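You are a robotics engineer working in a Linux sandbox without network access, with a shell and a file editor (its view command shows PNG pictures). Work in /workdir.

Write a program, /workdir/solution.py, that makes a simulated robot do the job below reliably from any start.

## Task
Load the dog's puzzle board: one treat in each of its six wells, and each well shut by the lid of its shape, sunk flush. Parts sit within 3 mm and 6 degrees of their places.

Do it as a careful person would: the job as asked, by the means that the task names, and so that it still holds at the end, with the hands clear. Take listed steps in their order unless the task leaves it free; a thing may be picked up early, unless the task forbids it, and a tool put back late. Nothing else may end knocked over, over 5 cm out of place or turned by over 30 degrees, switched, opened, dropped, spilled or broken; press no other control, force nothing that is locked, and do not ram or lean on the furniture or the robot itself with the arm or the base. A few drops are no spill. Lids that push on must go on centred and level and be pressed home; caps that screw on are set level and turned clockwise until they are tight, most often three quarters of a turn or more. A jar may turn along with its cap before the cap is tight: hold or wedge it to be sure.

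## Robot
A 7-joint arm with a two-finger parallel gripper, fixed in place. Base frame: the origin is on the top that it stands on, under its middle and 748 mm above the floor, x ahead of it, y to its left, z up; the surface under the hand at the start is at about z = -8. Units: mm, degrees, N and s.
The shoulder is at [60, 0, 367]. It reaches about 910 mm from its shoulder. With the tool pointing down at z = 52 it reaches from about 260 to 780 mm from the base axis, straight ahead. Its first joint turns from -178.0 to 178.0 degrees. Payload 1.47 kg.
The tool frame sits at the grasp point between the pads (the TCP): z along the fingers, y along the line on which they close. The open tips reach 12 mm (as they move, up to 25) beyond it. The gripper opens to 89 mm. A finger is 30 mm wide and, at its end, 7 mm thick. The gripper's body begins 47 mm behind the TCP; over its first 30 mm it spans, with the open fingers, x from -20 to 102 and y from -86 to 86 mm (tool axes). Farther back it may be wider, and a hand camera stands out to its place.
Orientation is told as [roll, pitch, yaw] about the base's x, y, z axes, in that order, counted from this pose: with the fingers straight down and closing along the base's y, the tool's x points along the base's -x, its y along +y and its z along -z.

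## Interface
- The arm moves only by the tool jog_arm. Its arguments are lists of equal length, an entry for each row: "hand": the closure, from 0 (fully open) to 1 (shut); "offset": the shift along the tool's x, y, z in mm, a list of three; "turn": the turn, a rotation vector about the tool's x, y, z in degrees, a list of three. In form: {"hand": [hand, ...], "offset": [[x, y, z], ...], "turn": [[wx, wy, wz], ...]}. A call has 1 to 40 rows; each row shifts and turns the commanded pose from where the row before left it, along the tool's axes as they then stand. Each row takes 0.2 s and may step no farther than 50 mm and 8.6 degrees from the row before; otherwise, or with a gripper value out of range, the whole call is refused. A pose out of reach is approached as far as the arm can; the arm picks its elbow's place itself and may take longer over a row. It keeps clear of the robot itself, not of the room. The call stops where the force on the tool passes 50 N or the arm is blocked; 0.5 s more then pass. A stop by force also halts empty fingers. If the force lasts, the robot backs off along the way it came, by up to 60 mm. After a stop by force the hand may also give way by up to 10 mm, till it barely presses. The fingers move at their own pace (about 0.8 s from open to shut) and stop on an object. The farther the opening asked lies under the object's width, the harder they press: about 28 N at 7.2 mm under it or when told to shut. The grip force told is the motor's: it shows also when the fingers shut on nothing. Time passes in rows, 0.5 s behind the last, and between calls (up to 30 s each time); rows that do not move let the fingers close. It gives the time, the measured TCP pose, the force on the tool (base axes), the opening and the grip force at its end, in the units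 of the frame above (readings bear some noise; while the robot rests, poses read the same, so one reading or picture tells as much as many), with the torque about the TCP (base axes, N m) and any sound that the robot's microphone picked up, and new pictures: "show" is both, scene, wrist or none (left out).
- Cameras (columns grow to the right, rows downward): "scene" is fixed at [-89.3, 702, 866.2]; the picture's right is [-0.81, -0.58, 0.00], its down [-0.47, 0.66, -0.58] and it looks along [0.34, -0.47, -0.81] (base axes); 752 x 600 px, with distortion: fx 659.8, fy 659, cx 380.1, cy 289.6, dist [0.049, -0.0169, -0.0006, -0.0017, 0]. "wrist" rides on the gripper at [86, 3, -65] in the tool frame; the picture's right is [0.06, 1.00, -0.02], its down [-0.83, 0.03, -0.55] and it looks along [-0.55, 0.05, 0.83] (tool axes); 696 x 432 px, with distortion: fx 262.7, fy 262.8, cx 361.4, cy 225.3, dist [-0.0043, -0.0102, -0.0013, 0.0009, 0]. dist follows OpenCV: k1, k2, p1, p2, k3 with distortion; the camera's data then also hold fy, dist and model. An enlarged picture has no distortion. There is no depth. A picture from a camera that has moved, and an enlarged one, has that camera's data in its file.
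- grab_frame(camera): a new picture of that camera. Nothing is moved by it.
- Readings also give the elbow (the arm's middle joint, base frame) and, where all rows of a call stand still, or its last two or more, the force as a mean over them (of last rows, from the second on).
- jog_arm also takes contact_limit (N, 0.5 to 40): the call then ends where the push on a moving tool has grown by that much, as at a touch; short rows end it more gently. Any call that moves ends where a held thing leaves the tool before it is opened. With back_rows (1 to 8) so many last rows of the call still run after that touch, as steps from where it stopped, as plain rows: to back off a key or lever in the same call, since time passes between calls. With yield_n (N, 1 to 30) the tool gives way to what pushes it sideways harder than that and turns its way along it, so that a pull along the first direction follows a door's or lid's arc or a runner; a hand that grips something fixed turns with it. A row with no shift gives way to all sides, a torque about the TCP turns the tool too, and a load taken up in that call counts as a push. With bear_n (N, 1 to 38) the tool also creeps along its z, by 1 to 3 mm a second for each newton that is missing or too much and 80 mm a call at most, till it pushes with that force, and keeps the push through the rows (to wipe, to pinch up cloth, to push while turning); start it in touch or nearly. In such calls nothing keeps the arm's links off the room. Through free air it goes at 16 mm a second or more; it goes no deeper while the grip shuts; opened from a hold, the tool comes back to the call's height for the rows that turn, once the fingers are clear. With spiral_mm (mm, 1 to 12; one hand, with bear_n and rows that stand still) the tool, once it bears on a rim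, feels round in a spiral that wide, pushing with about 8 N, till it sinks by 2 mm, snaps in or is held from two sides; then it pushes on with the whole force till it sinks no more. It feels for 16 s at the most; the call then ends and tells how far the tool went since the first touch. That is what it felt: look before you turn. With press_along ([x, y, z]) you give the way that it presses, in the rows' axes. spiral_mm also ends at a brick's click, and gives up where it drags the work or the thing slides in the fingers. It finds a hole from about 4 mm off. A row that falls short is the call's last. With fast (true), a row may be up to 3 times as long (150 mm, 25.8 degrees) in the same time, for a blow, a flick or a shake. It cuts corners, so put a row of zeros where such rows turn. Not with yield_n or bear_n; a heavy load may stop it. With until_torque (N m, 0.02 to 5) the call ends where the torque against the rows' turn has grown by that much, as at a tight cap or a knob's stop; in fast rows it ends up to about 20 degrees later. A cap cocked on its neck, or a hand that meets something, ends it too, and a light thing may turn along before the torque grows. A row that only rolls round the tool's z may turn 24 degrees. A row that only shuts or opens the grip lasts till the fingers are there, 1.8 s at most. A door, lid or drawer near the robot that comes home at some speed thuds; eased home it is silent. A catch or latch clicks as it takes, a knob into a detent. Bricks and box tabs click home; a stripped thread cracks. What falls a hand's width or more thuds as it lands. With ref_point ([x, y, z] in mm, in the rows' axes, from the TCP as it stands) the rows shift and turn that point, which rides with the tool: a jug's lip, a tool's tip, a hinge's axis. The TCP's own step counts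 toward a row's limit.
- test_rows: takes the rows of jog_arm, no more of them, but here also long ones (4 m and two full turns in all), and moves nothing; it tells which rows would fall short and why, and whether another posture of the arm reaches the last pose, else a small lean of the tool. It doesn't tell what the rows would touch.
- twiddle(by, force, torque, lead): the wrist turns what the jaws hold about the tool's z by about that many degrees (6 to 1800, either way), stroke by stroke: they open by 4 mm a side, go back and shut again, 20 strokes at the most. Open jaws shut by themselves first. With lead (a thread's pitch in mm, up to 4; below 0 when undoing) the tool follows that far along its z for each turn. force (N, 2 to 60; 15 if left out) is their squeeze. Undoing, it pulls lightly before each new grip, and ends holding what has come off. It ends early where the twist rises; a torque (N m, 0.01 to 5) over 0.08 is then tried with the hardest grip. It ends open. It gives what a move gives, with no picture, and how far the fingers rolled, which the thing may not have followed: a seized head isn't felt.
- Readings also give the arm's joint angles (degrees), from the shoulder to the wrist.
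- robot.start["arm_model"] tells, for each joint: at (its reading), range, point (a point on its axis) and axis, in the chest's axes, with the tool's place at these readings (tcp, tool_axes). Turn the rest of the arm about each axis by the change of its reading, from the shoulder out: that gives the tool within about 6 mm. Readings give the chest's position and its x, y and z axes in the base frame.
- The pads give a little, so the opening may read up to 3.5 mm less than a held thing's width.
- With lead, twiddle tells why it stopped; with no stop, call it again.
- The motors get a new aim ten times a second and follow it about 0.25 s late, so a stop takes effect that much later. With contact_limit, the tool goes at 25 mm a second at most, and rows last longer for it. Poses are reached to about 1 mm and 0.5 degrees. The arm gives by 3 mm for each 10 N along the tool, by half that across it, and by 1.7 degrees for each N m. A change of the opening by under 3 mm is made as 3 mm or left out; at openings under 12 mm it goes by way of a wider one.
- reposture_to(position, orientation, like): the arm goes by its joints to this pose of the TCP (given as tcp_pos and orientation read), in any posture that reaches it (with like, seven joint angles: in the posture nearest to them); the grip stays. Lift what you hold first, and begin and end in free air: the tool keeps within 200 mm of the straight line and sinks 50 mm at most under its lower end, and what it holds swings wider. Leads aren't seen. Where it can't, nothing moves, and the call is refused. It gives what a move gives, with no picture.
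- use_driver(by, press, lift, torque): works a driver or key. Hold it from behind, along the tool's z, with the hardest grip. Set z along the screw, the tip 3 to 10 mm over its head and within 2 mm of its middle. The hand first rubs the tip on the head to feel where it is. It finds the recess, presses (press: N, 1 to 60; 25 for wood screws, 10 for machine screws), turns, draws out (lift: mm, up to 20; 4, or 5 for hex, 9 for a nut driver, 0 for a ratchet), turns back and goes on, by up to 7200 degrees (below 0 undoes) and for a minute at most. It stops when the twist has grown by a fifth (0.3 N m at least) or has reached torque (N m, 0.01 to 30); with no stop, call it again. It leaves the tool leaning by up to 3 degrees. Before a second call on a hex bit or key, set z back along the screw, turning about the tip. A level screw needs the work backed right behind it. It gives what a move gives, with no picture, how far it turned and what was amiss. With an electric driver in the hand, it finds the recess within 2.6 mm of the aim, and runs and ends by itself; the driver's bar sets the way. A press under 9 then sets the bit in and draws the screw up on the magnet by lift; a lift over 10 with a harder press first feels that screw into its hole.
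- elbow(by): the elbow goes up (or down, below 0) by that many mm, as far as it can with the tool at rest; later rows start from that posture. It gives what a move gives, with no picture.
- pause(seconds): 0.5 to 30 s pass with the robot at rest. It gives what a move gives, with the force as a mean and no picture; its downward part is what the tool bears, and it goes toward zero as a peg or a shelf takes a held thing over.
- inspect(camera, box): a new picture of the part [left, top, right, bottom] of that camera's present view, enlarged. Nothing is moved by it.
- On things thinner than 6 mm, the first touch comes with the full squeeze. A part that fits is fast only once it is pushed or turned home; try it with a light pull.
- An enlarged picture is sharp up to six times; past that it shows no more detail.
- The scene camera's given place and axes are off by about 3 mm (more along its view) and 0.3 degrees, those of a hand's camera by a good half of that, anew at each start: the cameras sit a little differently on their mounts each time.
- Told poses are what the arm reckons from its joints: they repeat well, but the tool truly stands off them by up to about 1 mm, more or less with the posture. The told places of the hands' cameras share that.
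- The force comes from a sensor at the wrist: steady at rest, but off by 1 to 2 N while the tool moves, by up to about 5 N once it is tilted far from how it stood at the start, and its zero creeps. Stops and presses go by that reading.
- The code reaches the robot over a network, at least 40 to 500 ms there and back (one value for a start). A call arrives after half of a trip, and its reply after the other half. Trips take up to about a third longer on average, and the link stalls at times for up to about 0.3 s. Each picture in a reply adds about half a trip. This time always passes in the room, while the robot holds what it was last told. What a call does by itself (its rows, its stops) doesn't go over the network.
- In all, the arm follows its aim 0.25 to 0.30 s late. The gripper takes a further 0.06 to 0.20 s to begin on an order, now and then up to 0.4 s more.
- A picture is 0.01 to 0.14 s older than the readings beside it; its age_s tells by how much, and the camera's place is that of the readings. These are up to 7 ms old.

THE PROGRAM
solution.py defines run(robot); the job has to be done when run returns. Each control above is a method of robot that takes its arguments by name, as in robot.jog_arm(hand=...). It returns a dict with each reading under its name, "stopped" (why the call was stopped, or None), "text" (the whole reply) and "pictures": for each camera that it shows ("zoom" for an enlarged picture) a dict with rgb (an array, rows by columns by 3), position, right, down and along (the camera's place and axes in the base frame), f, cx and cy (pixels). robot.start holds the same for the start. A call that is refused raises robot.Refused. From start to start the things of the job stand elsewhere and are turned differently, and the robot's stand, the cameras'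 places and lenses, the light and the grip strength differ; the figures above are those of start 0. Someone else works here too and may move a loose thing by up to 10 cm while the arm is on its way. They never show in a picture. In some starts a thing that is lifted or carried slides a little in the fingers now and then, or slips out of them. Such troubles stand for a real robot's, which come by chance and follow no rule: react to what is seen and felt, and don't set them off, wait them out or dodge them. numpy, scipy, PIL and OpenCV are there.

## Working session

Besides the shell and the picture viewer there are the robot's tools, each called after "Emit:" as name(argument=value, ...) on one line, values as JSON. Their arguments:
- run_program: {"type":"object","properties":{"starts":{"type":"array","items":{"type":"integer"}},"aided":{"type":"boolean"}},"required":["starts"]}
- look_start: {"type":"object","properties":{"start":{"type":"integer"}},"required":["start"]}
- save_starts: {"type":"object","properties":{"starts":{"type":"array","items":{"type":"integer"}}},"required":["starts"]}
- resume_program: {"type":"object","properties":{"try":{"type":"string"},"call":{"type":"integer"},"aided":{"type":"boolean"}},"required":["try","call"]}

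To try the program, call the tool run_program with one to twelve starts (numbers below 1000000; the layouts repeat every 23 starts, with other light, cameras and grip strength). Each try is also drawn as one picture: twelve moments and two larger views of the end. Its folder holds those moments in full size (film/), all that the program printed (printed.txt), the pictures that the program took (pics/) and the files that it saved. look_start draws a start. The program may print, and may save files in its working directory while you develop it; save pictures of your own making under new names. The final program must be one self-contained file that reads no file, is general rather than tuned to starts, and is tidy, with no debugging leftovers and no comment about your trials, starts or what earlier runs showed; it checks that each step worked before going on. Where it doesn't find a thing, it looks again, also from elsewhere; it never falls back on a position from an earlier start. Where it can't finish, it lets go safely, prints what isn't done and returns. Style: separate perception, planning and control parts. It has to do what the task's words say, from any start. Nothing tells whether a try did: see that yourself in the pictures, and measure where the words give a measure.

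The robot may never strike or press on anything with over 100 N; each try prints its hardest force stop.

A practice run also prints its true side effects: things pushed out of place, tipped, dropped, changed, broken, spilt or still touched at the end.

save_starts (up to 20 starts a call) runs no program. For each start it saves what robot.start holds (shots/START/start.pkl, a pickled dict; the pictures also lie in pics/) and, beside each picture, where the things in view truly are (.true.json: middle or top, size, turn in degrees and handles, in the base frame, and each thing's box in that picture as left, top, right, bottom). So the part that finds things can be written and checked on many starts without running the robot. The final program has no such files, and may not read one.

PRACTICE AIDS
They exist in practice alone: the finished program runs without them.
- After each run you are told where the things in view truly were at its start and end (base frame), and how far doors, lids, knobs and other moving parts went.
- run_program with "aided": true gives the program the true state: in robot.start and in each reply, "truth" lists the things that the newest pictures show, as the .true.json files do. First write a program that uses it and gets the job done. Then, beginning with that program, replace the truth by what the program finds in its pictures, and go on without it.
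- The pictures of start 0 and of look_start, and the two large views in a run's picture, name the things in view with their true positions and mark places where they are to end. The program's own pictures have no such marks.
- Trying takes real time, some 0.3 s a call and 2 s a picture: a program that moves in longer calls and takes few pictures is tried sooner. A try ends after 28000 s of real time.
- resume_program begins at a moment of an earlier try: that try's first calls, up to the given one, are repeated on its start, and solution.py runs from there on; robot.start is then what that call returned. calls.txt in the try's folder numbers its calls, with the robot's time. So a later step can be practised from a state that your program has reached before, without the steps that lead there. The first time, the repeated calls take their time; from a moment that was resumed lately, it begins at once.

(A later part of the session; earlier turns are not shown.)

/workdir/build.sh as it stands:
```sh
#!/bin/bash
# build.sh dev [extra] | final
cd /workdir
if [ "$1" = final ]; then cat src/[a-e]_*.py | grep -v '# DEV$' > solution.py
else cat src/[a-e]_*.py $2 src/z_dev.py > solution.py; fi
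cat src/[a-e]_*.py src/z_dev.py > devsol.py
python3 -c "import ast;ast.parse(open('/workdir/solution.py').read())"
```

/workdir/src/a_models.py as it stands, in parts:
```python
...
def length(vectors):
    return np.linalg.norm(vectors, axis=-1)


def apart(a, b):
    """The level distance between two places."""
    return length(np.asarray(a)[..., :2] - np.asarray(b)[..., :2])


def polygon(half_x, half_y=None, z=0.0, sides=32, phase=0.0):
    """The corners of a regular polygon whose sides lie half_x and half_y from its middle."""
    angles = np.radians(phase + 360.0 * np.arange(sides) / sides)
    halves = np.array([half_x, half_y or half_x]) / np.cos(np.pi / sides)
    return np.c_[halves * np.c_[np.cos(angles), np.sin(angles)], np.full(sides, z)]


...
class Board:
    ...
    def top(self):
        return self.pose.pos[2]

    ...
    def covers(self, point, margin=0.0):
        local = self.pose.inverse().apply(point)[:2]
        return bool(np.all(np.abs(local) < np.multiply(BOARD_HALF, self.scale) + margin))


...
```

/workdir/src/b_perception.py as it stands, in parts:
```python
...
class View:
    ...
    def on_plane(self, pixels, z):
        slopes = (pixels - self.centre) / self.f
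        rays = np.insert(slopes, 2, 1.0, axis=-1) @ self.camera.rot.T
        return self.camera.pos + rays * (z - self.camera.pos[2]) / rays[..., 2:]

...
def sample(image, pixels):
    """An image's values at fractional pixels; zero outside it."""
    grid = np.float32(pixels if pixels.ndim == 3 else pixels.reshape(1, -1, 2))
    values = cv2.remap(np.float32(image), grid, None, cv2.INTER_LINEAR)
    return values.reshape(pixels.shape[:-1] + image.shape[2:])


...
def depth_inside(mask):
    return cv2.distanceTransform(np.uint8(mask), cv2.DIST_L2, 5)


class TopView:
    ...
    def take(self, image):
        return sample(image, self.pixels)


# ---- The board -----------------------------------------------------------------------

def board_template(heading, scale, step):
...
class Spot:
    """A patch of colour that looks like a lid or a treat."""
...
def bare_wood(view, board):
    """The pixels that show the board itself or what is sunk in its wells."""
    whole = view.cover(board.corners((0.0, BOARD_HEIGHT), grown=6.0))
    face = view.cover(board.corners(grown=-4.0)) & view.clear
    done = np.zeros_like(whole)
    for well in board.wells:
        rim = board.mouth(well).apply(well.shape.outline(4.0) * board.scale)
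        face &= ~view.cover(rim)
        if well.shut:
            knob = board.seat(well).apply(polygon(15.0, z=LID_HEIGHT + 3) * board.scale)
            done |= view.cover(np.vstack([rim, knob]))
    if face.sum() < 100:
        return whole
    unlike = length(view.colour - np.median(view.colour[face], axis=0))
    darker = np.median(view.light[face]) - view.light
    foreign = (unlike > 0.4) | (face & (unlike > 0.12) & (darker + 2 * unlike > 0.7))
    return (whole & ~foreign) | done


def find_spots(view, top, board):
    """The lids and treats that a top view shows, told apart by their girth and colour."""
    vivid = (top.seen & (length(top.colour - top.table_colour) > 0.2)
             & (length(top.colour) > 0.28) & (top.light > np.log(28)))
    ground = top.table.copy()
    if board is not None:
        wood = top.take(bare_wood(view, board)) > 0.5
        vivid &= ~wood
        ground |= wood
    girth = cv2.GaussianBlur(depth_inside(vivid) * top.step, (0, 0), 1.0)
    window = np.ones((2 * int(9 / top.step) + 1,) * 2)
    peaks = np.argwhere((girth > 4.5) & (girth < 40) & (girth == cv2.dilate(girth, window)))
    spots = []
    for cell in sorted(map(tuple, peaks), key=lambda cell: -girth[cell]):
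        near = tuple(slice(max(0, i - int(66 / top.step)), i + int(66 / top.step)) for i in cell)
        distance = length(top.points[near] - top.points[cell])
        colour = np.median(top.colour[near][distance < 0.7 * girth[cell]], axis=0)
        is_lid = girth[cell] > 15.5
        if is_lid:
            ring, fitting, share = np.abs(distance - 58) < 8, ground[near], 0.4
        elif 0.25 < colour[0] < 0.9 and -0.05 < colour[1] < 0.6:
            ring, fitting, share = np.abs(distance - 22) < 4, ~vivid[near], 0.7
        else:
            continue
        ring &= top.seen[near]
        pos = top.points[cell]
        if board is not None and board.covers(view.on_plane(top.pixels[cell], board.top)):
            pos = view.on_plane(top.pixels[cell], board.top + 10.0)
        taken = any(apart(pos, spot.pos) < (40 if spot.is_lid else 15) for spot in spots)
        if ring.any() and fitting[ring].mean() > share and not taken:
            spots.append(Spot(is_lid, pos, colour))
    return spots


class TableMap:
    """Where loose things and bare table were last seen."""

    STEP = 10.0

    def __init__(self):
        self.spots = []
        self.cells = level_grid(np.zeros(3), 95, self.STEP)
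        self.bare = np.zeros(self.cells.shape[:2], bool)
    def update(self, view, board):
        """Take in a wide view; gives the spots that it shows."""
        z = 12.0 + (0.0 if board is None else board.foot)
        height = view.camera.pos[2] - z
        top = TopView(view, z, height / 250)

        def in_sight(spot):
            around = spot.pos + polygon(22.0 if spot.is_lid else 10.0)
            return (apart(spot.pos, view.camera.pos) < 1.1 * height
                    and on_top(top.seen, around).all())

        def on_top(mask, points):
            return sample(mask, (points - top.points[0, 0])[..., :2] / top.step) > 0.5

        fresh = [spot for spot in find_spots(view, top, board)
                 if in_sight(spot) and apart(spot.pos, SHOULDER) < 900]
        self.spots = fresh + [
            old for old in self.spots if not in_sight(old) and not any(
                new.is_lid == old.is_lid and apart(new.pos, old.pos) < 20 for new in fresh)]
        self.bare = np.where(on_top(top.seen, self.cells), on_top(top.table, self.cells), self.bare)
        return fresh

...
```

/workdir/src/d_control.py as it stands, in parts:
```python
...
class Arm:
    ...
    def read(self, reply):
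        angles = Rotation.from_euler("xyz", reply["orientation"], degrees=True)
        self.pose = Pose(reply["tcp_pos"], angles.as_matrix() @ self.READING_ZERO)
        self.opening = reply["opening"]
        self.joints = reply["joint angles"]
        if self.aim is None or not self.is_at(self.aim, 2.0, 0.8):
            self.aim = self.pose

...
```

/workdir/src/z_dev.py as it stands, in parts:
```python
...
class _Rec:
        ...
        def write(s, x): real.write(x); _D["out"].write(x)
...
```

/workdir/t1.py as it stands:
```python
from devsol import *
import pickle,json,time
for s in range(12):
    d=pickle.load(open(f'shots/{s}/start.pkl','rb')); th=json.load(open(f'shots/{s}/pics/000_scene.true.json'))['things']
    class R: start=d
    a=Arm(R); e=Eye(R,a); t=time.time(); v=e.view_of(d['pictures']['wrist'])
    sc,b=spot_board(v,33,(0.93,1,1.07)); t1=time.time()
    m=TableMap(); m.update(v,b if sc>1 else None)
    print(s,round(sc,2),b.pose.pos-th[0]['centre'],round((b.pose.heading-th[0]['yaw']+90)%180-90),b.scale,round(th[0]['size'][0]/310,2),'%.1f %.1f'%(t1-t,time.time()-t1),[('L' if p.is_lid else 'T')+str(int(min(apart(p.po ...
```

```bash
cd /workdir; cat > ed.py <<'E'
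def sub(f,a,b,n=1):
    import glob
    f=glob.glob(f'/workdir/src/{f}_*.py')[0]; s=open(f).read()
    assert s.count(a)==n,(s.count(a),a)
    open(f,'w').write(s.replace(a,b))
def between(f,a,b,new):
    import glob
    f=glob.glob(f'/workdir/src/{f}_*.py')[0]; s=open(f).read()
    assert s.count(a)==1,(s.count(a),a)
    i=s.index(a); j=s.index(b,i+1) if b else len(s)
    open(f,'w').write(s[:i]+new+s[j:])
E
python3 - <<'E'
from ed import *
sub('b',"    if face.sum() < 100:","    if face.sum() < 100 or not board.wells:")
between('b',"def find_spots","class TableMap",'''def find_spots(view, top, board):
    """The lids and treats that a top view shows, told apart by their girth and colour."""
    vivid = (top.seen & (length(top.colour - top.table_colour) > 0.2)
             & (length(top.colour) > 0.28) & (top.light > np.log(28)))
    ground = depth_inside(top.table) * top.step > 5
    if board is not None:
        wood = top.take(bare_wood(view, board)) > 0.5
        vivid &= ~wood
        ground |= wood
    girth = cv2.GaussianBlur(depth_inside(vivid) * top.step, (0, 0), 1.0)
    window = np.ones((2 * int(9 / top.step) + 1,) * 2)
    peaks = np.argwhere((girth > 4.5) & (girth < 40) & (girth == cv2.dilate(girth, window)))
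    unseen_or_ground, vivid = np.float32(ground | ~top.seen), np.float32(vivid)
    surroundings = np.array([polygon(radius) for radius in range(40, 200, 12)])
    spots = []
    for cell in sorted(map(tuple, peaks), key=lambda cell: -girth[cell]):
        pos, is_lid = top.points[cell], bool(girth[cell] > 15.5)
        colour = np.median(top.at(top.colour, pos + polygon(girth[cell] / 2)), axis=0)
        beside = top.at(unseen_or_ground, pos + surroundings[:6 if is_lid else None])
        on_table = beside.max(axis=0).mean() > 0.82
        brown = 0.25 < colour[0] < 0.9 and -0.05 < colour[1] < 0.6
        alone = top.at(vivid, pos + polygon(21.0)).mean() < 0.35
        if board is not None and board.covers(view.on_plane(top.pixels[cell], board.top)):
            pos = view.on_plane(top.pixels[cell], board.top + 10.0)
        taken = any(apart(pos, spot.pos) < (40 if spot.is_lid else 15) for spot in spots)
        if on_table and not taken and (is_lid or (brown and alone)):
            spots.append(Spot(is_lid, pos, colour))
    return spots


''')
sub('b','''        return sample(image, self.pixels)
''','''        return sample(image, self.pixels)

    def at(self, layer, points):
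        return sample(layer, (points - self.points[0, 0])[..., :2] / self.step)
''')
sub('b','''                    and on_top(top.seen, around).all())

        def on_top(mask, points):
            return sample(mask, (points - top.points[0, 0])[..., :2] / top.step) > 0.5
''','''                    and top.at(top.seen, around).min() > 0.5)
''')
sub('b','''np.where(on_top(top.seen, self.cells), on_top(top.table, self.cells), self.bare)''','''np.where(top.at(top.seen, self.cells) > 0.99,
                             top.at(top.table, self.cells) > 0.3, self.bare)''')
E
./build.sh dev; python3 t1.py
```

```text
0 0.26 [ 462.9 -376.3   24. ] 37 0.93 0.93 0.5 0.1 ['L19', 'L12', 'L9', 'L234', 'L14']
1 1.32 [ 4.8 -3.4 18. ] 1 1.07 1.07 0.5 0.1 ['L4', 'L2', 'L3', 'L15']
2 1.72 [-2.   0.1 19. ] 1 1 1.01 0.5 0.1 ['L10', 'L11', 'L9', 'T1', 'T2']
3 1.72 [-8.6 -9.5 24. ] -1 1 0.96 0.5 0.1 ['T0', 'T2', 'T1', 'T1', 'T1', 'T1']
4 1.89 [-2.9 -1.1 23. ] -1 0.93 0.93 0.5 0.1 ['L19', 'L18', 'L13', 'L17', 'L16']
5 1.08 [-67.4 -26.5  23. ] -90 0.93 0.93 0.5 0.1 ['T3', 'T2', 'T2', 'T1', 'T1', 'T1']
6 0.8 [ 3.7 -4.  14. ] 0 1.07 1.04 0.5 0.1 ['L6', 'L8', 'L321', 'L3', 'L7', 'T2', 'T1', 'T1']
7 1.85 [-3.   0.6 15. ] 0 1 0.98 0.5 0.1 ['L3', 'L5', 'L10', 'T8', 'T6']
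8 1.74 [-1.6  1.6 15. ] 2 1.07 1.06 0.5 0.1 ['L4', 'L7', 'L4', 'L2', 'L6']
9 1.89 [-3.8  2.3 22. ] 0 1 0.98 0.5 0.1 ['L5', 'L9', 'L5', 'L6', 'L7', 'L7']
10 1.24 [ 2.6 -4.1 15. ] 1 1.07 1.05 0.6 0.1 ['L2', 'L0', 'T4', 'T2', 'T1', 'T1', 'T1', 'T1']
11 1.17 [ 1.1 -0.5 15. ] 0 1 0.99 0.5 0.1 ['L20', 'L7', 'T2']
```

Emit:
run_program(starts=[0], aided=true)

```text
start 0: the program ran to its end; ended at 610 s after 326 calls; force stops 1, the hardest at 50 N; side effects: none; picture: runs/006_start0/film.png
truly, at the start (base frame, mm): dog puzzle board middle [300.0, 190.0, 9.0], turned -41.0 degrees; dog treat middle [126.0, 451.0, 3.0], turned -170.0 degrees; round lid middle [595.0, 203.0, 7.0], turned -41.0 degrees; dog treat middle [83.0, 445.0, 3.0], turned 28.0 degrees; triangular lid middle [657.0, -92.0, 7.0], turned -7.0 degrees; dog treat middle [18.0, 463.0, 3.0], turned -138.0 degrees; square lid middle [580.0, 399.0, 7.0], turned 170.0 degrees; dog treat middle [101.0, 373.0, 3.0], turned 159.0 degrees; oval lid middle [551.0, 32.0, 7.0], turned 36.0 degrees; dog treat middle [56.0, 390.0, 3.0], turned -77.0 degrees; hexagonal lid middle [752.0, 127.0, 7.0], turned 151.0 degrees; dog treat middle [15.0, 417.0, 3.0], turned 126.0 degrees; pentagonal lid middle [718.0, 238.0, 7.0], turned 110.0 degrees
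truly, at the end (base frame, mm): dog puzzle board middle [301.0, 189.0, 9.0], turned -41.0 degrees; round lid middle [205.0, 214.0, 35.0], turned -20.0 degrees; triangular lid middle [278.0, 164.0, 35.0], turned -41.0 degrees; square lid middle [339.0, 99.0, 35.0], turned 139.0 degrees; oval lid middle [262.0, 282.0, 35.0], turned 140.0 degrees; hexagonal lid middle [330.0, 223.0, 35.0], turned -161.0 degrees; pentagonal lid middle [395.0, 165.0, 35.0], turned 103.0 degrees
Setback: the arm did not get where it was sent.
Setback: the held thing is hard to make out.
Setback: the thing no longer lies as it was seen.
Setback: the held thing is hard to make out.
cpu 28s
```

```bash
cd /workdir; ls; ls runs runs/006_start0; cat runs/006_start0/notes.txt; cat runs/006_start0/printed.txt
```

```text
build.sh
col.py
devsol.py
dump.py
ed.py
fitb.py
fitl.py
geo.py
mont.py
ov.py
pics
plate.py
runs
shots
solution.py
src
start0
t1.py
xlib.py
runs:
002_start0
003_start0
004_start1
005_start8
006_start0

runs/006_start0:
calls.txt
film
film.png
log.pkl
notes.txt
pics
printed.txt
solution.py
[3 t=6] survey [305.8 184.2  33. ] h=140.00 k=0.9300 score=1.40
[3 t=6] map L[(749,125),(581,390),(595,197),(552,31),(655,-96),(197,-190),(718,235)] T[]
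[5 t=11] survey [ 365.9 -236.1   33. ] h=168.00 k=1.0700 score=0.58
[5 t=11] map L[(593,188),(746,113),(715,223),(653,-108),(581,390),(552,31)] T[]
[7 t=18] survey [303.  196.3  33. ] h=140.00 k=0.9300 score=1.65
[7 t=18] map L[(744,134),(592,207),(553,43),(576,399),(650,-89),(713,244)] T[]
[9 t=22] survey [290.1 195.2  33. ] h=140.00 k=0.9300 score=0.66
[9 t=22] map L[(569,403),(744,134),(592,207),(553,43),(650,-89),(713,244)] T[(125,452),(57,392),(84,446),(15,419)]
[11 t=32] survey [ 196.8 -306.2   33. ] h=164.00 k=1.0000 score=0.60
[11 t=32] map L[(569,403),(744,134),(592,207),(553,43),(650,-89),(713,244)] T[(125,452),(57,392),(84,446),(15,419)]
[13 t=41] spot_board [303.4 186.7  33. ] h=140.00 k=0.9400 score=1.83
[14 t=41] find_board [301.63 188.83  33.  ] h=139.17 k=0.9151 agreement=1.00 wells=[('pen', 180), ('squ', 0), ('hex', 0), ('tri', 180), ('ova', 0), ('rou', 0)]
[25 t=68] calibrate [299.27 189.26  26.3 ] h=139.04 k=0.9326 TRUE [300.0, 190.0] [-8.0, 27.0] -41.0 0.9258 agreement=0.99 mount=[-0.01  1.74  0.78  0.03 -0.16  0.13] rise=-6.70 n=4
[27 t=72] map L[(569,403),(744,134),(592,207),(553,43),(650,-89),(713,244)] T[(126,450),(101,371),(14,416),(82,443),(17,462),(55,388)]
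[28 t=72] recognise dog treat [ 56.38 388.76 -11.96] h=13.2 tilt=0.0 ERR [ 0.38 -1.24 -7.04] 0.2 truetilt 0 misfit=0.11 next=0
[30 t=76] pin dog treat [ 56.63 388.59  -6.12] h=13.2 tilt=0.1 ERR [ 0.62 -1.39 -1.2 ] 0.2 truetilt 0 misfit=0.40
[34 t=83] hold excess=-1.02
[35 t=84] hold excess=-1.02
[36 t=88] hold excess=-1.02
[37 t=88] sight_well [299.83 188.97  25.93] h=138.87 k=0.9326 agreement=0.99 change=[ 0.49 -0.58 -0.37]
[38 t=88] held dog treat [355.81 142.14  61.62] h=-59.8 tilt=0.3 ERR [-4.15 -2.88 -5.45] 0.2 truetilt 0 misfit=0.08 change=[-4.19 -1.21 -4.05  0.02 -0.05  0.24]
[39 t=91] hold excess=-1.02
[44 t=100] map L[(569,403),(744,134),(592,207),(553,43),(650,-89),(713,244)] T[(126,450),(15,416),(18,462),(84,444),(102,371)]
[45 t=100] recognise dog treat [102.39 371.42 -11.42] h=68.3 tilt=0.0 ERR [ 1.39 -1.58 -6.5 ] -0.7 truetilt 0 misfit=0.22 next=0
[47 t=105] pin dog treat [101.59 371.44  -6.01] h=68.9 tilt=0.1 ERR [ 0.6  -1.55 -1.08] -0.1 truetilt 0 misfit=0.52
[50 t=110] hold excess=-0.42
[51 t=111] hold excess=-0.42
[52 t=115] hold excess=-1.02
[53 t=115] sight_well [299.46 189.12  26.11] h=139.01 k=0.9326 agreement=0.96 change=[ 0.15 -0.16 -0.19]
[54 t=115] held dog treat [293.51  96.85  66.43] h=-0.5 tilt=0.3 ERR [-4.46 -1.1  -4.65] -0.5 truetilt 0 misfit=0.04 change=[-3.51 -0.54 -3.66 -0.02 -0.05 -0.56]
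[55 t=118] hold excess=-1.02
[59 t=128] TEXT text=["out of reach, approached as far as the arm can: row 16 (row 16: the arm would meet the robot's body; short by 10.0 mm and 2.0 degrees)"]
Setback: the arm did not get where it was sent.
[60 t=129] TEXT text=["out of reach, approached as far as the arm can: row 1 (row 1: the arm would meet the robot's body; short by 24.0 mm and 0.0 degrees)"]
[62 t=133] spot_board [303.06 187.65  26.3 ] h=140.00 k=0.9326 score=1.84
[63 t=133] find_board [299.96 189.06  26.3 ] h=139.02 k=0.9324 agreement=1.00 wells=[('pen', 180), ('squ', 0), ('hex', 0), ('tri', 180), ('ova', 0), ('rou', 0)]
[65 t=138] REFUSED reposture_to why=it found no way there; nothing moved
[66 t=138] REFUSED reposture_to why=it found no way there; nothing moved
[67 t=138] map L[(569,403),(744,134),(592,207),(553,43),(650,-89),(713,244)] T[(125,449),(82,444),(15,416),(17,462)]
[68 t=138] recognise dog treat [ 18.38 461.43 -11.41] h=42.2 tilt=0.0 ERR [ 0.38 -1.57 -6.48] 0.2 truetilt 0 misfit=0.11 next=0
[70 t=144] pin dog treat [ 18.03 461.7   -6.32] h=42.4 tilt=0.0 ERR [ 0.03 -1.3  -1.39] 0.4 truetilt 0 misfit=0.63
[73 t=149] hold excess=-1.02
[74 t=150] hold excess=-1.02
[75 t=154] hold excess=-1.02
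[76 t=154] sight_well [299.14 189.08  26.44] h=139.05 k=0.9326 agreement=1.00 change=[-0.84  0.05  0.14]
[77 t=154] held dog treat [284.41 221.27  66.96] h=-0.4 tilt=0.5 ERR [-4.57 -1.8  -4.12] -0.4 truetilt 1 misfit=0.07 change=[-3.92 -0.38 -3.13  0.01 -0.07 -0.17]
[78 t=157] hold excess=-1.02
[84 t=172] spot_board [298.96 187.35  26.3 ] h=140.00 k=0.9326 score=1.83
[85 t=172] find_board [300.   188.93  26.3 ] h=139.06 k=0.9325 agreement=1.00 wells=[('pen', 180), ('squ', 0), ('hex', 0), ('tri', 180), ('ova', 0), ('rou', 0)]
[87 t=178] map L[(569,403),(744,134),(592,207),(553,43),(650,-89),(713,244)] T[(15,416),(126,450),(82,444)]
[88 t=178] recognise dog treat [126.37 449.85 -10.95] h=100.4 tilt=0.0 ERR [ 0.37 -1.15 -6.02] 0.4 truetilt 0 misfit=0.09 next=0
[90 t=182] pin dog treat [126.16 449.79  -6.3 ] h=100.9 tilt=0.1 ERR [ 0.17 -1.21 -1.38] 0.9 truetilt 0 misfit=0.67
[94 t=188] hold excess=-1.02
[95 t=190] hold excess=-1.02
[96 t=193] hold excess=-1.02
[97 t=193] sight_well [299.38 188.64  26.43] h=139.01 k=0.9326 agreement=1.00 change=[-0.65 -0.26  0.13]
[98 t=193] held dog treat [226.66 154.98  63.68] h=89.7 tilt=0.1 ERR [-4.36 -1.02 -4.39] -0.3 truetilt 0 misfit=0.05 change=[-3.94 -0.18 -3.52 -0.01 -0.05 -0.28]
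[99 t=196] hold excess=-1.02
[104 t=205] map L[(569,403),(744,134),(592,207),(553,43),(650,-89),(713,244)] T[(14,416),(82,444)]
[105 t=205] recognise dog treat [ 83.12 443.64 -11.61] h=28.1 tilt=0.0 ERR [ 0.12 -1.36 -6.69] 0.1 truetilt 0 misfit=0.10 next=0
[107 t=210] pin dog treat [ 83.15 443.52  -7.42] h=28.1 tilt=0.0 ERR [ 0.15 -1.48 -2.5 ] 0.1 truetilt 0 misfit=0.57
[110 t=215] hold excess=-1.02
[111 t=216] hold excess=-1.02
[112 t=220] hold excess=-1.02
[113 t=220] sight_well [299.47 189.05  25.83] h=139.13 k=0.9326 agreement=0.99 change=[-0.65  0.07 -0.47]
[114 t=220] held dog treat [253.81 238.03  68.87] h=-14.6 tilt=0.1 ERR [ 1.82 -4.95 -4.21] 0.4 truetilt 0 misfit=0.38 change=[ 2.47 -4.28 -2.01  0.07  0.03  0.51]
[115 t=222] hold excess=-1.02
[120 t=231] map L[(569,403),(744,134),(592,207),(553,43),(650,-89),(713,244)] T[(14,415)]
[121 t=231] recognise dog treat [ 15.58 415.78 -11.37] h=35.4 tilt=0.0 ERR [ 0.58 -1.22 -6.44] -0.6 truetilt 0 misfit=0.11 next=0
[123 t=236] pin dog treat [ 15.5  415.6   -6.91] h=35.7 tilt=0.0 ERR [ 0.5  -1.4  -1.98] -0.3 truetilt 0 misfit=0.36
[126 t=240] hold excess=-1.02
[127 t=242] hold excess=-1.02
[128 t=246] hold excess=-1.02
[129 t=246] sight_well [299.43 188.12  26.41] h=138.97 k=0.9326 agreement=1.00 change=[-0.53 -0.66  0.11]
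[130 t=246] held dog treat [164.33 249.23  67.2 ] h=-75.2 tilt=0.3 ERR [-3.71 -2.78 -4.87] -0.2 truetilt 0 misfit=0.04 change=[-3.38 -1.57 -2.59  0.03 -0.08 -0.16]
[131 t=249] hold excess=-1.02
[136 t=256] spot_board [303.06 189.84  26.3 ] h=140.00 k=0.9326 score=1.85
[137 t=256] find_board [299.89 189.09  26.3 ] h=139.00 k=0.9328 agreement=1.00 wells=[('pen', 180), ('squ', 0), ('hex', 0), ('tri', 180), ('ova', 0), ('rou', 0)]
[140 t=266] map L[(550,30),(569,403),(592,207),(650,-89),(713,244)] T[(418,151)]
[141 t=266] recognise oval [550.27  30.5   -9.03] h=35.3 tilt=0.0 ERR [-0.72 -1.5  -0.36] -0.7 truetilt 0 misfit=0.07 next=1.73
[143 t=271] pin oval [550.34  30.71  -8.75] h=35.5 tilt=0.3 ERR [-0.65 -1.37 -0.08] -0.5 truetilt 0 misfit=0.21
[146 t=277] hold excess=-0.54
[147 t=278] hold excess=-0.54
[148 t=283] hold excess=-0.54
[149 t=283] sight_well [299.45 188.77  25.63] h=139.12 k=0.9326 agreement=0.95 change=[-0.64 -0.4  -0.67]
[150 t=283] held oval [265.62 240.98  66.97] h=137.9 tilt=0.2 ERR [-0.38 -1.08 -0.36] -1.1 truetilt 0 misfit=0.65 change=[ 0.61 -0.22 -0.18  0.02 -0.11 -0.85]
[152 t=287] line up err=[-0.03 -1.19 12.1 ] turn=[ 0.12 -0.01 -0.03]
[153 t=288] line up err=[-0.73 -0.19 10.5 ] turn=[ 0.12 -0.01  0.07]
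[154 t=289] line up err=[-0.23  0.21  9.2 ] turn=[-0.6   0.13  0.06]
[154 t=289] hold excess=-0.54
[155 t=291] lowered err=[0.87 1.61 2.6 ]
[156 t=305] STOPPED why=stopped in row 4: it sank and bears again, or is held from two sides; the commanded pose is now the measured one
[156 t=305] spiral err=[ 0.77  1.21 -0.5 ]
[158 t=308] flush proud=0.86
[161 t=314] map L[(745,129),(594,202),(714,237),(569,403),(650,-89)] T[(418,151)]
[162 t=314] recognise round [594.39 202.17  -9.85] h=-1.2 tilt=0.0 ERR [-0.61 -0.83 -1.18] -5.2 truetilt 0 misfit=0.05 next=0.93
[164 t=320] pin round [594.39 201.93  -9.67] h=-1.5 tilt=0.7 ERR [-0.63 -0.87 -1.  ] -5.5 truetilt 0 misfit=0.18
[167 t=325] hold excess=-0.14
[168 t=327] hold excess=-0.14
[169 t=330] hold excess=-0.14
[170 t=330] sight_well [300.02 188.4   26.39] h=138.92 k=0.9326 agreement=0.96 change=[ 0.17 -0.55  0.09]
[171 t=330] held round [240.66 159.88  66.76] h=18.7 tilt=0.5 ERR [-1.28 -1.01 -1.57] -6.3 truetilt 0 misfit=0.19 change=[-0.75 -0.55 -1.16 -0.12  0.17 -0.36]
[173 t=335] line up err=[ 0.46 -0.22 12.03] turn=[-0.03 -0.13  0.15]
[174 t=336] line up err=[ 0.16 -0.62 10.13] turn=[-0.03  0.23 -0.05]
[175 t=337] line up err=[-0.44 -0.12  9.03] turn=[-0.03  0.23 -0.15]
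[175 t=337] hold excess=-0.14
[176 t=339] lowered err=[-0.54  0.18 -1.47]
[178 t=342] flush proud=0.73
[181 t=348] map L[(579,398),(713,244),(745,129),(650,-89)] T[(418,151)]
[182 t=348] recognise square [579.56 397.89 -10.93] h=79.5 tilt=0.0 ERR [-0.43 -1.1  -2.26] -0.5 truetilt 0 misfit=0.04 next=1.83
[184 t=352] pin square [579.43 398.   -10.11] h=79.4 tilt=1.1 ERR [-0.64 -1.3  -1.45] -0.6 truetilt 0 misfit=0.25
[187 t=358] hold excess=-0.54
[188 t=359] hold excess=-0.54
[189 t=363] hold excess=-0.54
[190 t=363] sight_well [300.09 188.75  26.3 ] h=138.87 k=0.9326 agreement=0.93 change=[ 0.   -0.43 -0.  ]
[191 t=363] held square [293.2   94.56  65.82] h=49.7 tilt=0.4 ERR [-3.9  -0.45 -0.52] -0.3 truetilt 0 misfit=1.33 change=[-2.98 -0.21  0.33  0.03 -0.15  0.29]
Setback: the held thing is hard to make out.
[193 t=368] hold excess=-0.54
[198 t=378] spot_board [300.66 188.96  26.3 ] h=140.00 k=0.9326 score=1.87
[199 t=378] find_board [299.81 189.33  26.3 ] h=138.97 k=0.9328 agreement=1.00 wells=[('pen', 180), ('squ', 0), ('hex', 0), ('tri', 180), ('ova', 0), ('rou', 0)]
[201 t=383] map L[(409,-19),(713,244),(745,129),(650,-89)] T[(289,134)]
[202 t=383] recognise square [410.11 -20.07 -10.35] h=49.5 tilt=0.0 ERR [-0.88 -0.07 -1.69] -0.5 truetilt 0 misfit=0.05 next=1.83
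[204 t=388] pin square [410.01 -20.2   -9.52] h=49.5 tilt=0.6 ERR [-0.92 -0.06 -0.85] -0.5 truetilt 0 misfit=0.21
[207 t=394] hold excess=-0.14
[208 t=395] hold excess=-0.14
[209 t=398] hold excess=-0.14
[210 t=398] sight_well [300.15 188.43  26.26] h=138.89 k=0.9326 agreement=0.90 change=[ 0.21 -0.95 -0.04]
[211 t=398] held square [297.04 105.45  65.63] h=48.9 tilt=0.3 ERR [-2.89 -1.58 -2.7 ] -0.1 truetilt 0 misfit=0.89 change=[-1.79 -0.56 -1.95  0.24 -0.06 -0.06]
[213 t=402] line up err=[-0.96 -0.41 11.12] turn=[-0.1  -0.2  -0.01]
[214 t=403] line up err=[ 0.74  0.49 10.92] turn=[ 0.02 -0.12 -0.01]
[215 t=404] line up err=[-0.26 -0.11  9.52] turn=[ 0.02 -0.12 -0.01]
[215 t=404] hold excess=-0.14
[216 t=406] lowered err=[-0.26 -0.41  3.02]
[217 t=416] STOPPED why=stopped in row 4: the force on the tool passed its limit at 50 N (the readings are from after the stop); the commanded pose is now the measured one
[217 t=416] spiral err=[-1.46  0.49 -3.28]
[219 t=418] flush proud=0.63
[222 t=424] map L[(750,128),(719,238),(650,-89)] T[(289,134)]
[223 t=424] recognise pentagonal [720.04 237.41  -9.78] h=38.1 tilt=0.0 ERR [-0.63 -1.58 -1.11] 0.1 truetilt 0 misfit=0.06 next=1.40
[225 t=429] pin pentagonal [719.9  237.53 -10.08] h=38.1 tilt=1.3 ERR [-0.51 -1.69 -1.39] 0.1 truetilt 0 misfit=0.18
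[228 t=435] hold excess=-0.14
[229 t=437] hold excess=-0.14
[230 t=440] hold excess=-0.14
[231 t=440] sight_well [300.14 188.54  25.79] h=138.82 k=0.9326 agreement=1.00 change=[ 0.27 -1.04 -0.51]
[232 t=440] held pentagonal [361.1  143.44  66.6 ] h=31.3 tilt=0.2 ERR [-0.66 -1.16 -1.73] 0.3 truetilt 0 misfit=0.04 change=[-0.04 -0.56 -0.62 -0.05  0.02  0.13]
[234 t=444] line up err=[-0.16  0.02 11.86] turn=[-0.   -0.07 -0.03]
[234 t=444] hold excess=-0.14
[235 t=446] lowered err=[ 0.54  0.22 -0.64]
[237 t=449] flush proud=0.63
[240 t=455] map L[(654,-101)] T[(289,134)]
[241 t=455] recognise triangular [ 654.95 -102.35  -10.58] h=-7.6 tilt=0.0 ERR [-0.72 -0.42 -1.91] -0.6 truetilt 0 misfit=0.07 next=2.49
[243 t=459] pin triangular [ 654.84 -102.31   -9.71] h=-7.7 tilt=0.1 ERR [-0.82 -0.4  -1.02] -0.7 truetilt 0 misfit=0.11
[246 t=465] hold excess=-0.14
[247 t=466] hold excess=-0.14
[248 t=473] hold excess=-0.14
[249 t=473] sight_well [300.07 187.8   26.38] h=138.95 k=0.9326 agreement=1.00 change=[ 0.25 -1.52  0.08]
[250 t=473] held triangular [240.45 182.57  66.29] h=-40.9 tilt=0.6 ERR [-1.15 -0.86 -0.96] 0.1 truetilt 1 misfit=0.66 change=[ 0.19  0.54  0.1   0.   -0.04  0.25]
[252 t=477] line up err=[-0.79  0.06 11.57] turn=[-0.23  0.3   0.04]
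[253 t=478] line up err=[ 0.31 -0.64 10.37] turn=[ 0.08 -0.11  0.03]
[254 t=479] line up err=[-0.49  0.36  9.27] turn=[ 0.08 -0.11  0.03]
[254 t=479] hold excess=-0.14
[255 t=481] lowered err=[-0.09  0.96 -0.63]
[257 t=484] flush proud=0.83
[260 t=490] map L[(747,128)] T[]
[263 t=499] map L[(751,125)] T[]
[264 t=499] recognise hexagonal [751.29 125.26  -9.56] h=31.1 tilt=0.0 ERR [-0.71 -1.74 -0.89] 0.1 truetilt 0 misfit=0.05 next=0
[266 t=504] pin hexagonal [752.79 125.15 -19.18] h=33.6 tilt=13.5 ERR [-54.88  11.33 -10.95] -1.4 truetilt 0 misfit=1.88
Setback: the thing no longer lies as it was seen.
[269 t=512] spot_board [303.16 189.24  26.3 ] h=140.00 k=0.9326 score=1.83
[270 t=512] find_board [300.71 187.92  26.3 ] h=139.00 k=0.9328 agreement=1.00 wells=[('pen', 180), ('squ', 0), ('hex', 0), ('tri', 180), ('ova', 0), ('rou', 0)]
[272 t=518] map L[(808,109)] T[]
[274 t=520] map L[(809,110)] T[]
[275 t=520] recognise hexagonal [809.74 110.01  -9.57] h=-25.1 tilt=0.0 ERR [-0.26 -0.99 -0.9 ] -0.1 truetilt 0 misfit=0.07 next=0
[277 t=525] pin hexagonal [809.75 110.34  -9.61] h=-25.2 tilt=2.3 ERR [-0.4  -1.27 -0.96] -0.2 truetilt 0 misfit=0.14
[280 t=531] hold excess=-0.54
[281 t=532] hold excess=-0.54
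[282 t=534] hold excess=-0.54
[287 t=543] map L[(709,110)] T[]
[288 t=543] recognise hexagonal [709.78 109.88  -9.76] h=-23.7 tilt=0.0 ERR [-1.21 -1.12 -1.09] -0.7 truetilt 0 misfit=0.06 next=0
[290 t=548] pin hexagonal [709.76 109.93  -9.84] h=-23.6 tilt=0.2 ERR [-1.2  -1.11 -1.17] -0.6 truetilt 0 misfit=0.07
[293 t=554] hold excess=-0.14
[294 t=555] hold excess=-0.14
[295 t=560] hold excess=-0.14
[296 t=560] sight_well [299.88 188.17  26.06] h=139.00 k=0.9326 agreement=1.00 change=[-0.83  0.26 -0.24]
[297 t=560] held hexagonal [303.59 190.66  67.99] h=19.2 tilt=0.4 ERR [-0.31 -1.36 -1.34] 0.2 truetilt 0 misfit=1.08 change=[ 0.16 -0.21 -0.27  0.05 -0.01  0.07]
Setback: the held thing is hard to make out.
[299 t=565] hold excess=-0.14
[304 t=575] spot_board [300.84 190.36  26.3 ] h=140.00 k=0.9326 score=1.85
[305 t=575] find_board [300.14 188.66  26.3 ] h=138.99 k=0.9320 agreement=1.00 wells=[('pen', 180), ('squ', 0), ('hex', 0), ('tri', 180), ('ova', 0), ('rou', 0)]
[307 t=580] map L[(409,320)] T[]
[308 t=580] recognise hexagonal [410.14 320.26  -9.25] h=19.2 tilt=0.0 ERR [ 0.14 -1.74 -0.58] 0.2 truetilt 0 misfit=0.05 next=0
[310 t=585] pin hexagonal [410.14 320.26  -9.56] h=19.2 tilt=0.3 ERR [ 0.2  -1.71 -0.9 ] 0.2 truetilt 0 misfit=0.07
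[313 t=591] hold excess=-0.14
[314 t=592] hold excess=-0.14
[315 t=595] hold excess=-0.14
[316 t=595] sight_well [299.96 187.97  25.91] h=138.94 k=0.9326 agreement=1.00 change=[-0.15 -0.71 -0.39]
[317 t=595] held hexagonal [302.45 191.71  65.86] h=19.5 tilt=0.6 ERR [-0.49 -1.44 -1.47] -0.5 truetilt 1 misfit=0.61 change=[-0.36  0.19 -0.18 -0.06 -0.04  0.4 ]
[319 t=599] line up err=[ 0.23 -0.1  11.81] turn=[ 0.08 -0.02  0.11]
[319 t=599] hold excess=-0.14
[320 t=601] lowered err=[ 0.13 -0.   -0.49]
[322 t=604] flush proud=0.43
[325 t=608] spot_board [299.25 186.66  26.3 ] h=140.00 k=0.9326 score=1.84
[326 t=608] find_board [300.12 188.55  26.3 ] h=139.03 k=0.9327 agreement=1.00 wells=[('pen', 180), ('squ', 0), ('hex', 0), ('tri', 180), ('ova', 0), ('rou', 0)]
cpu 28s
Setback: the arm did not get where it was sent.
Setback: the held thing is hard to make out.
Setback: the thing no longer lies as it was seen.
Setback: the held thing is hard to make out.
cpu 28s
```

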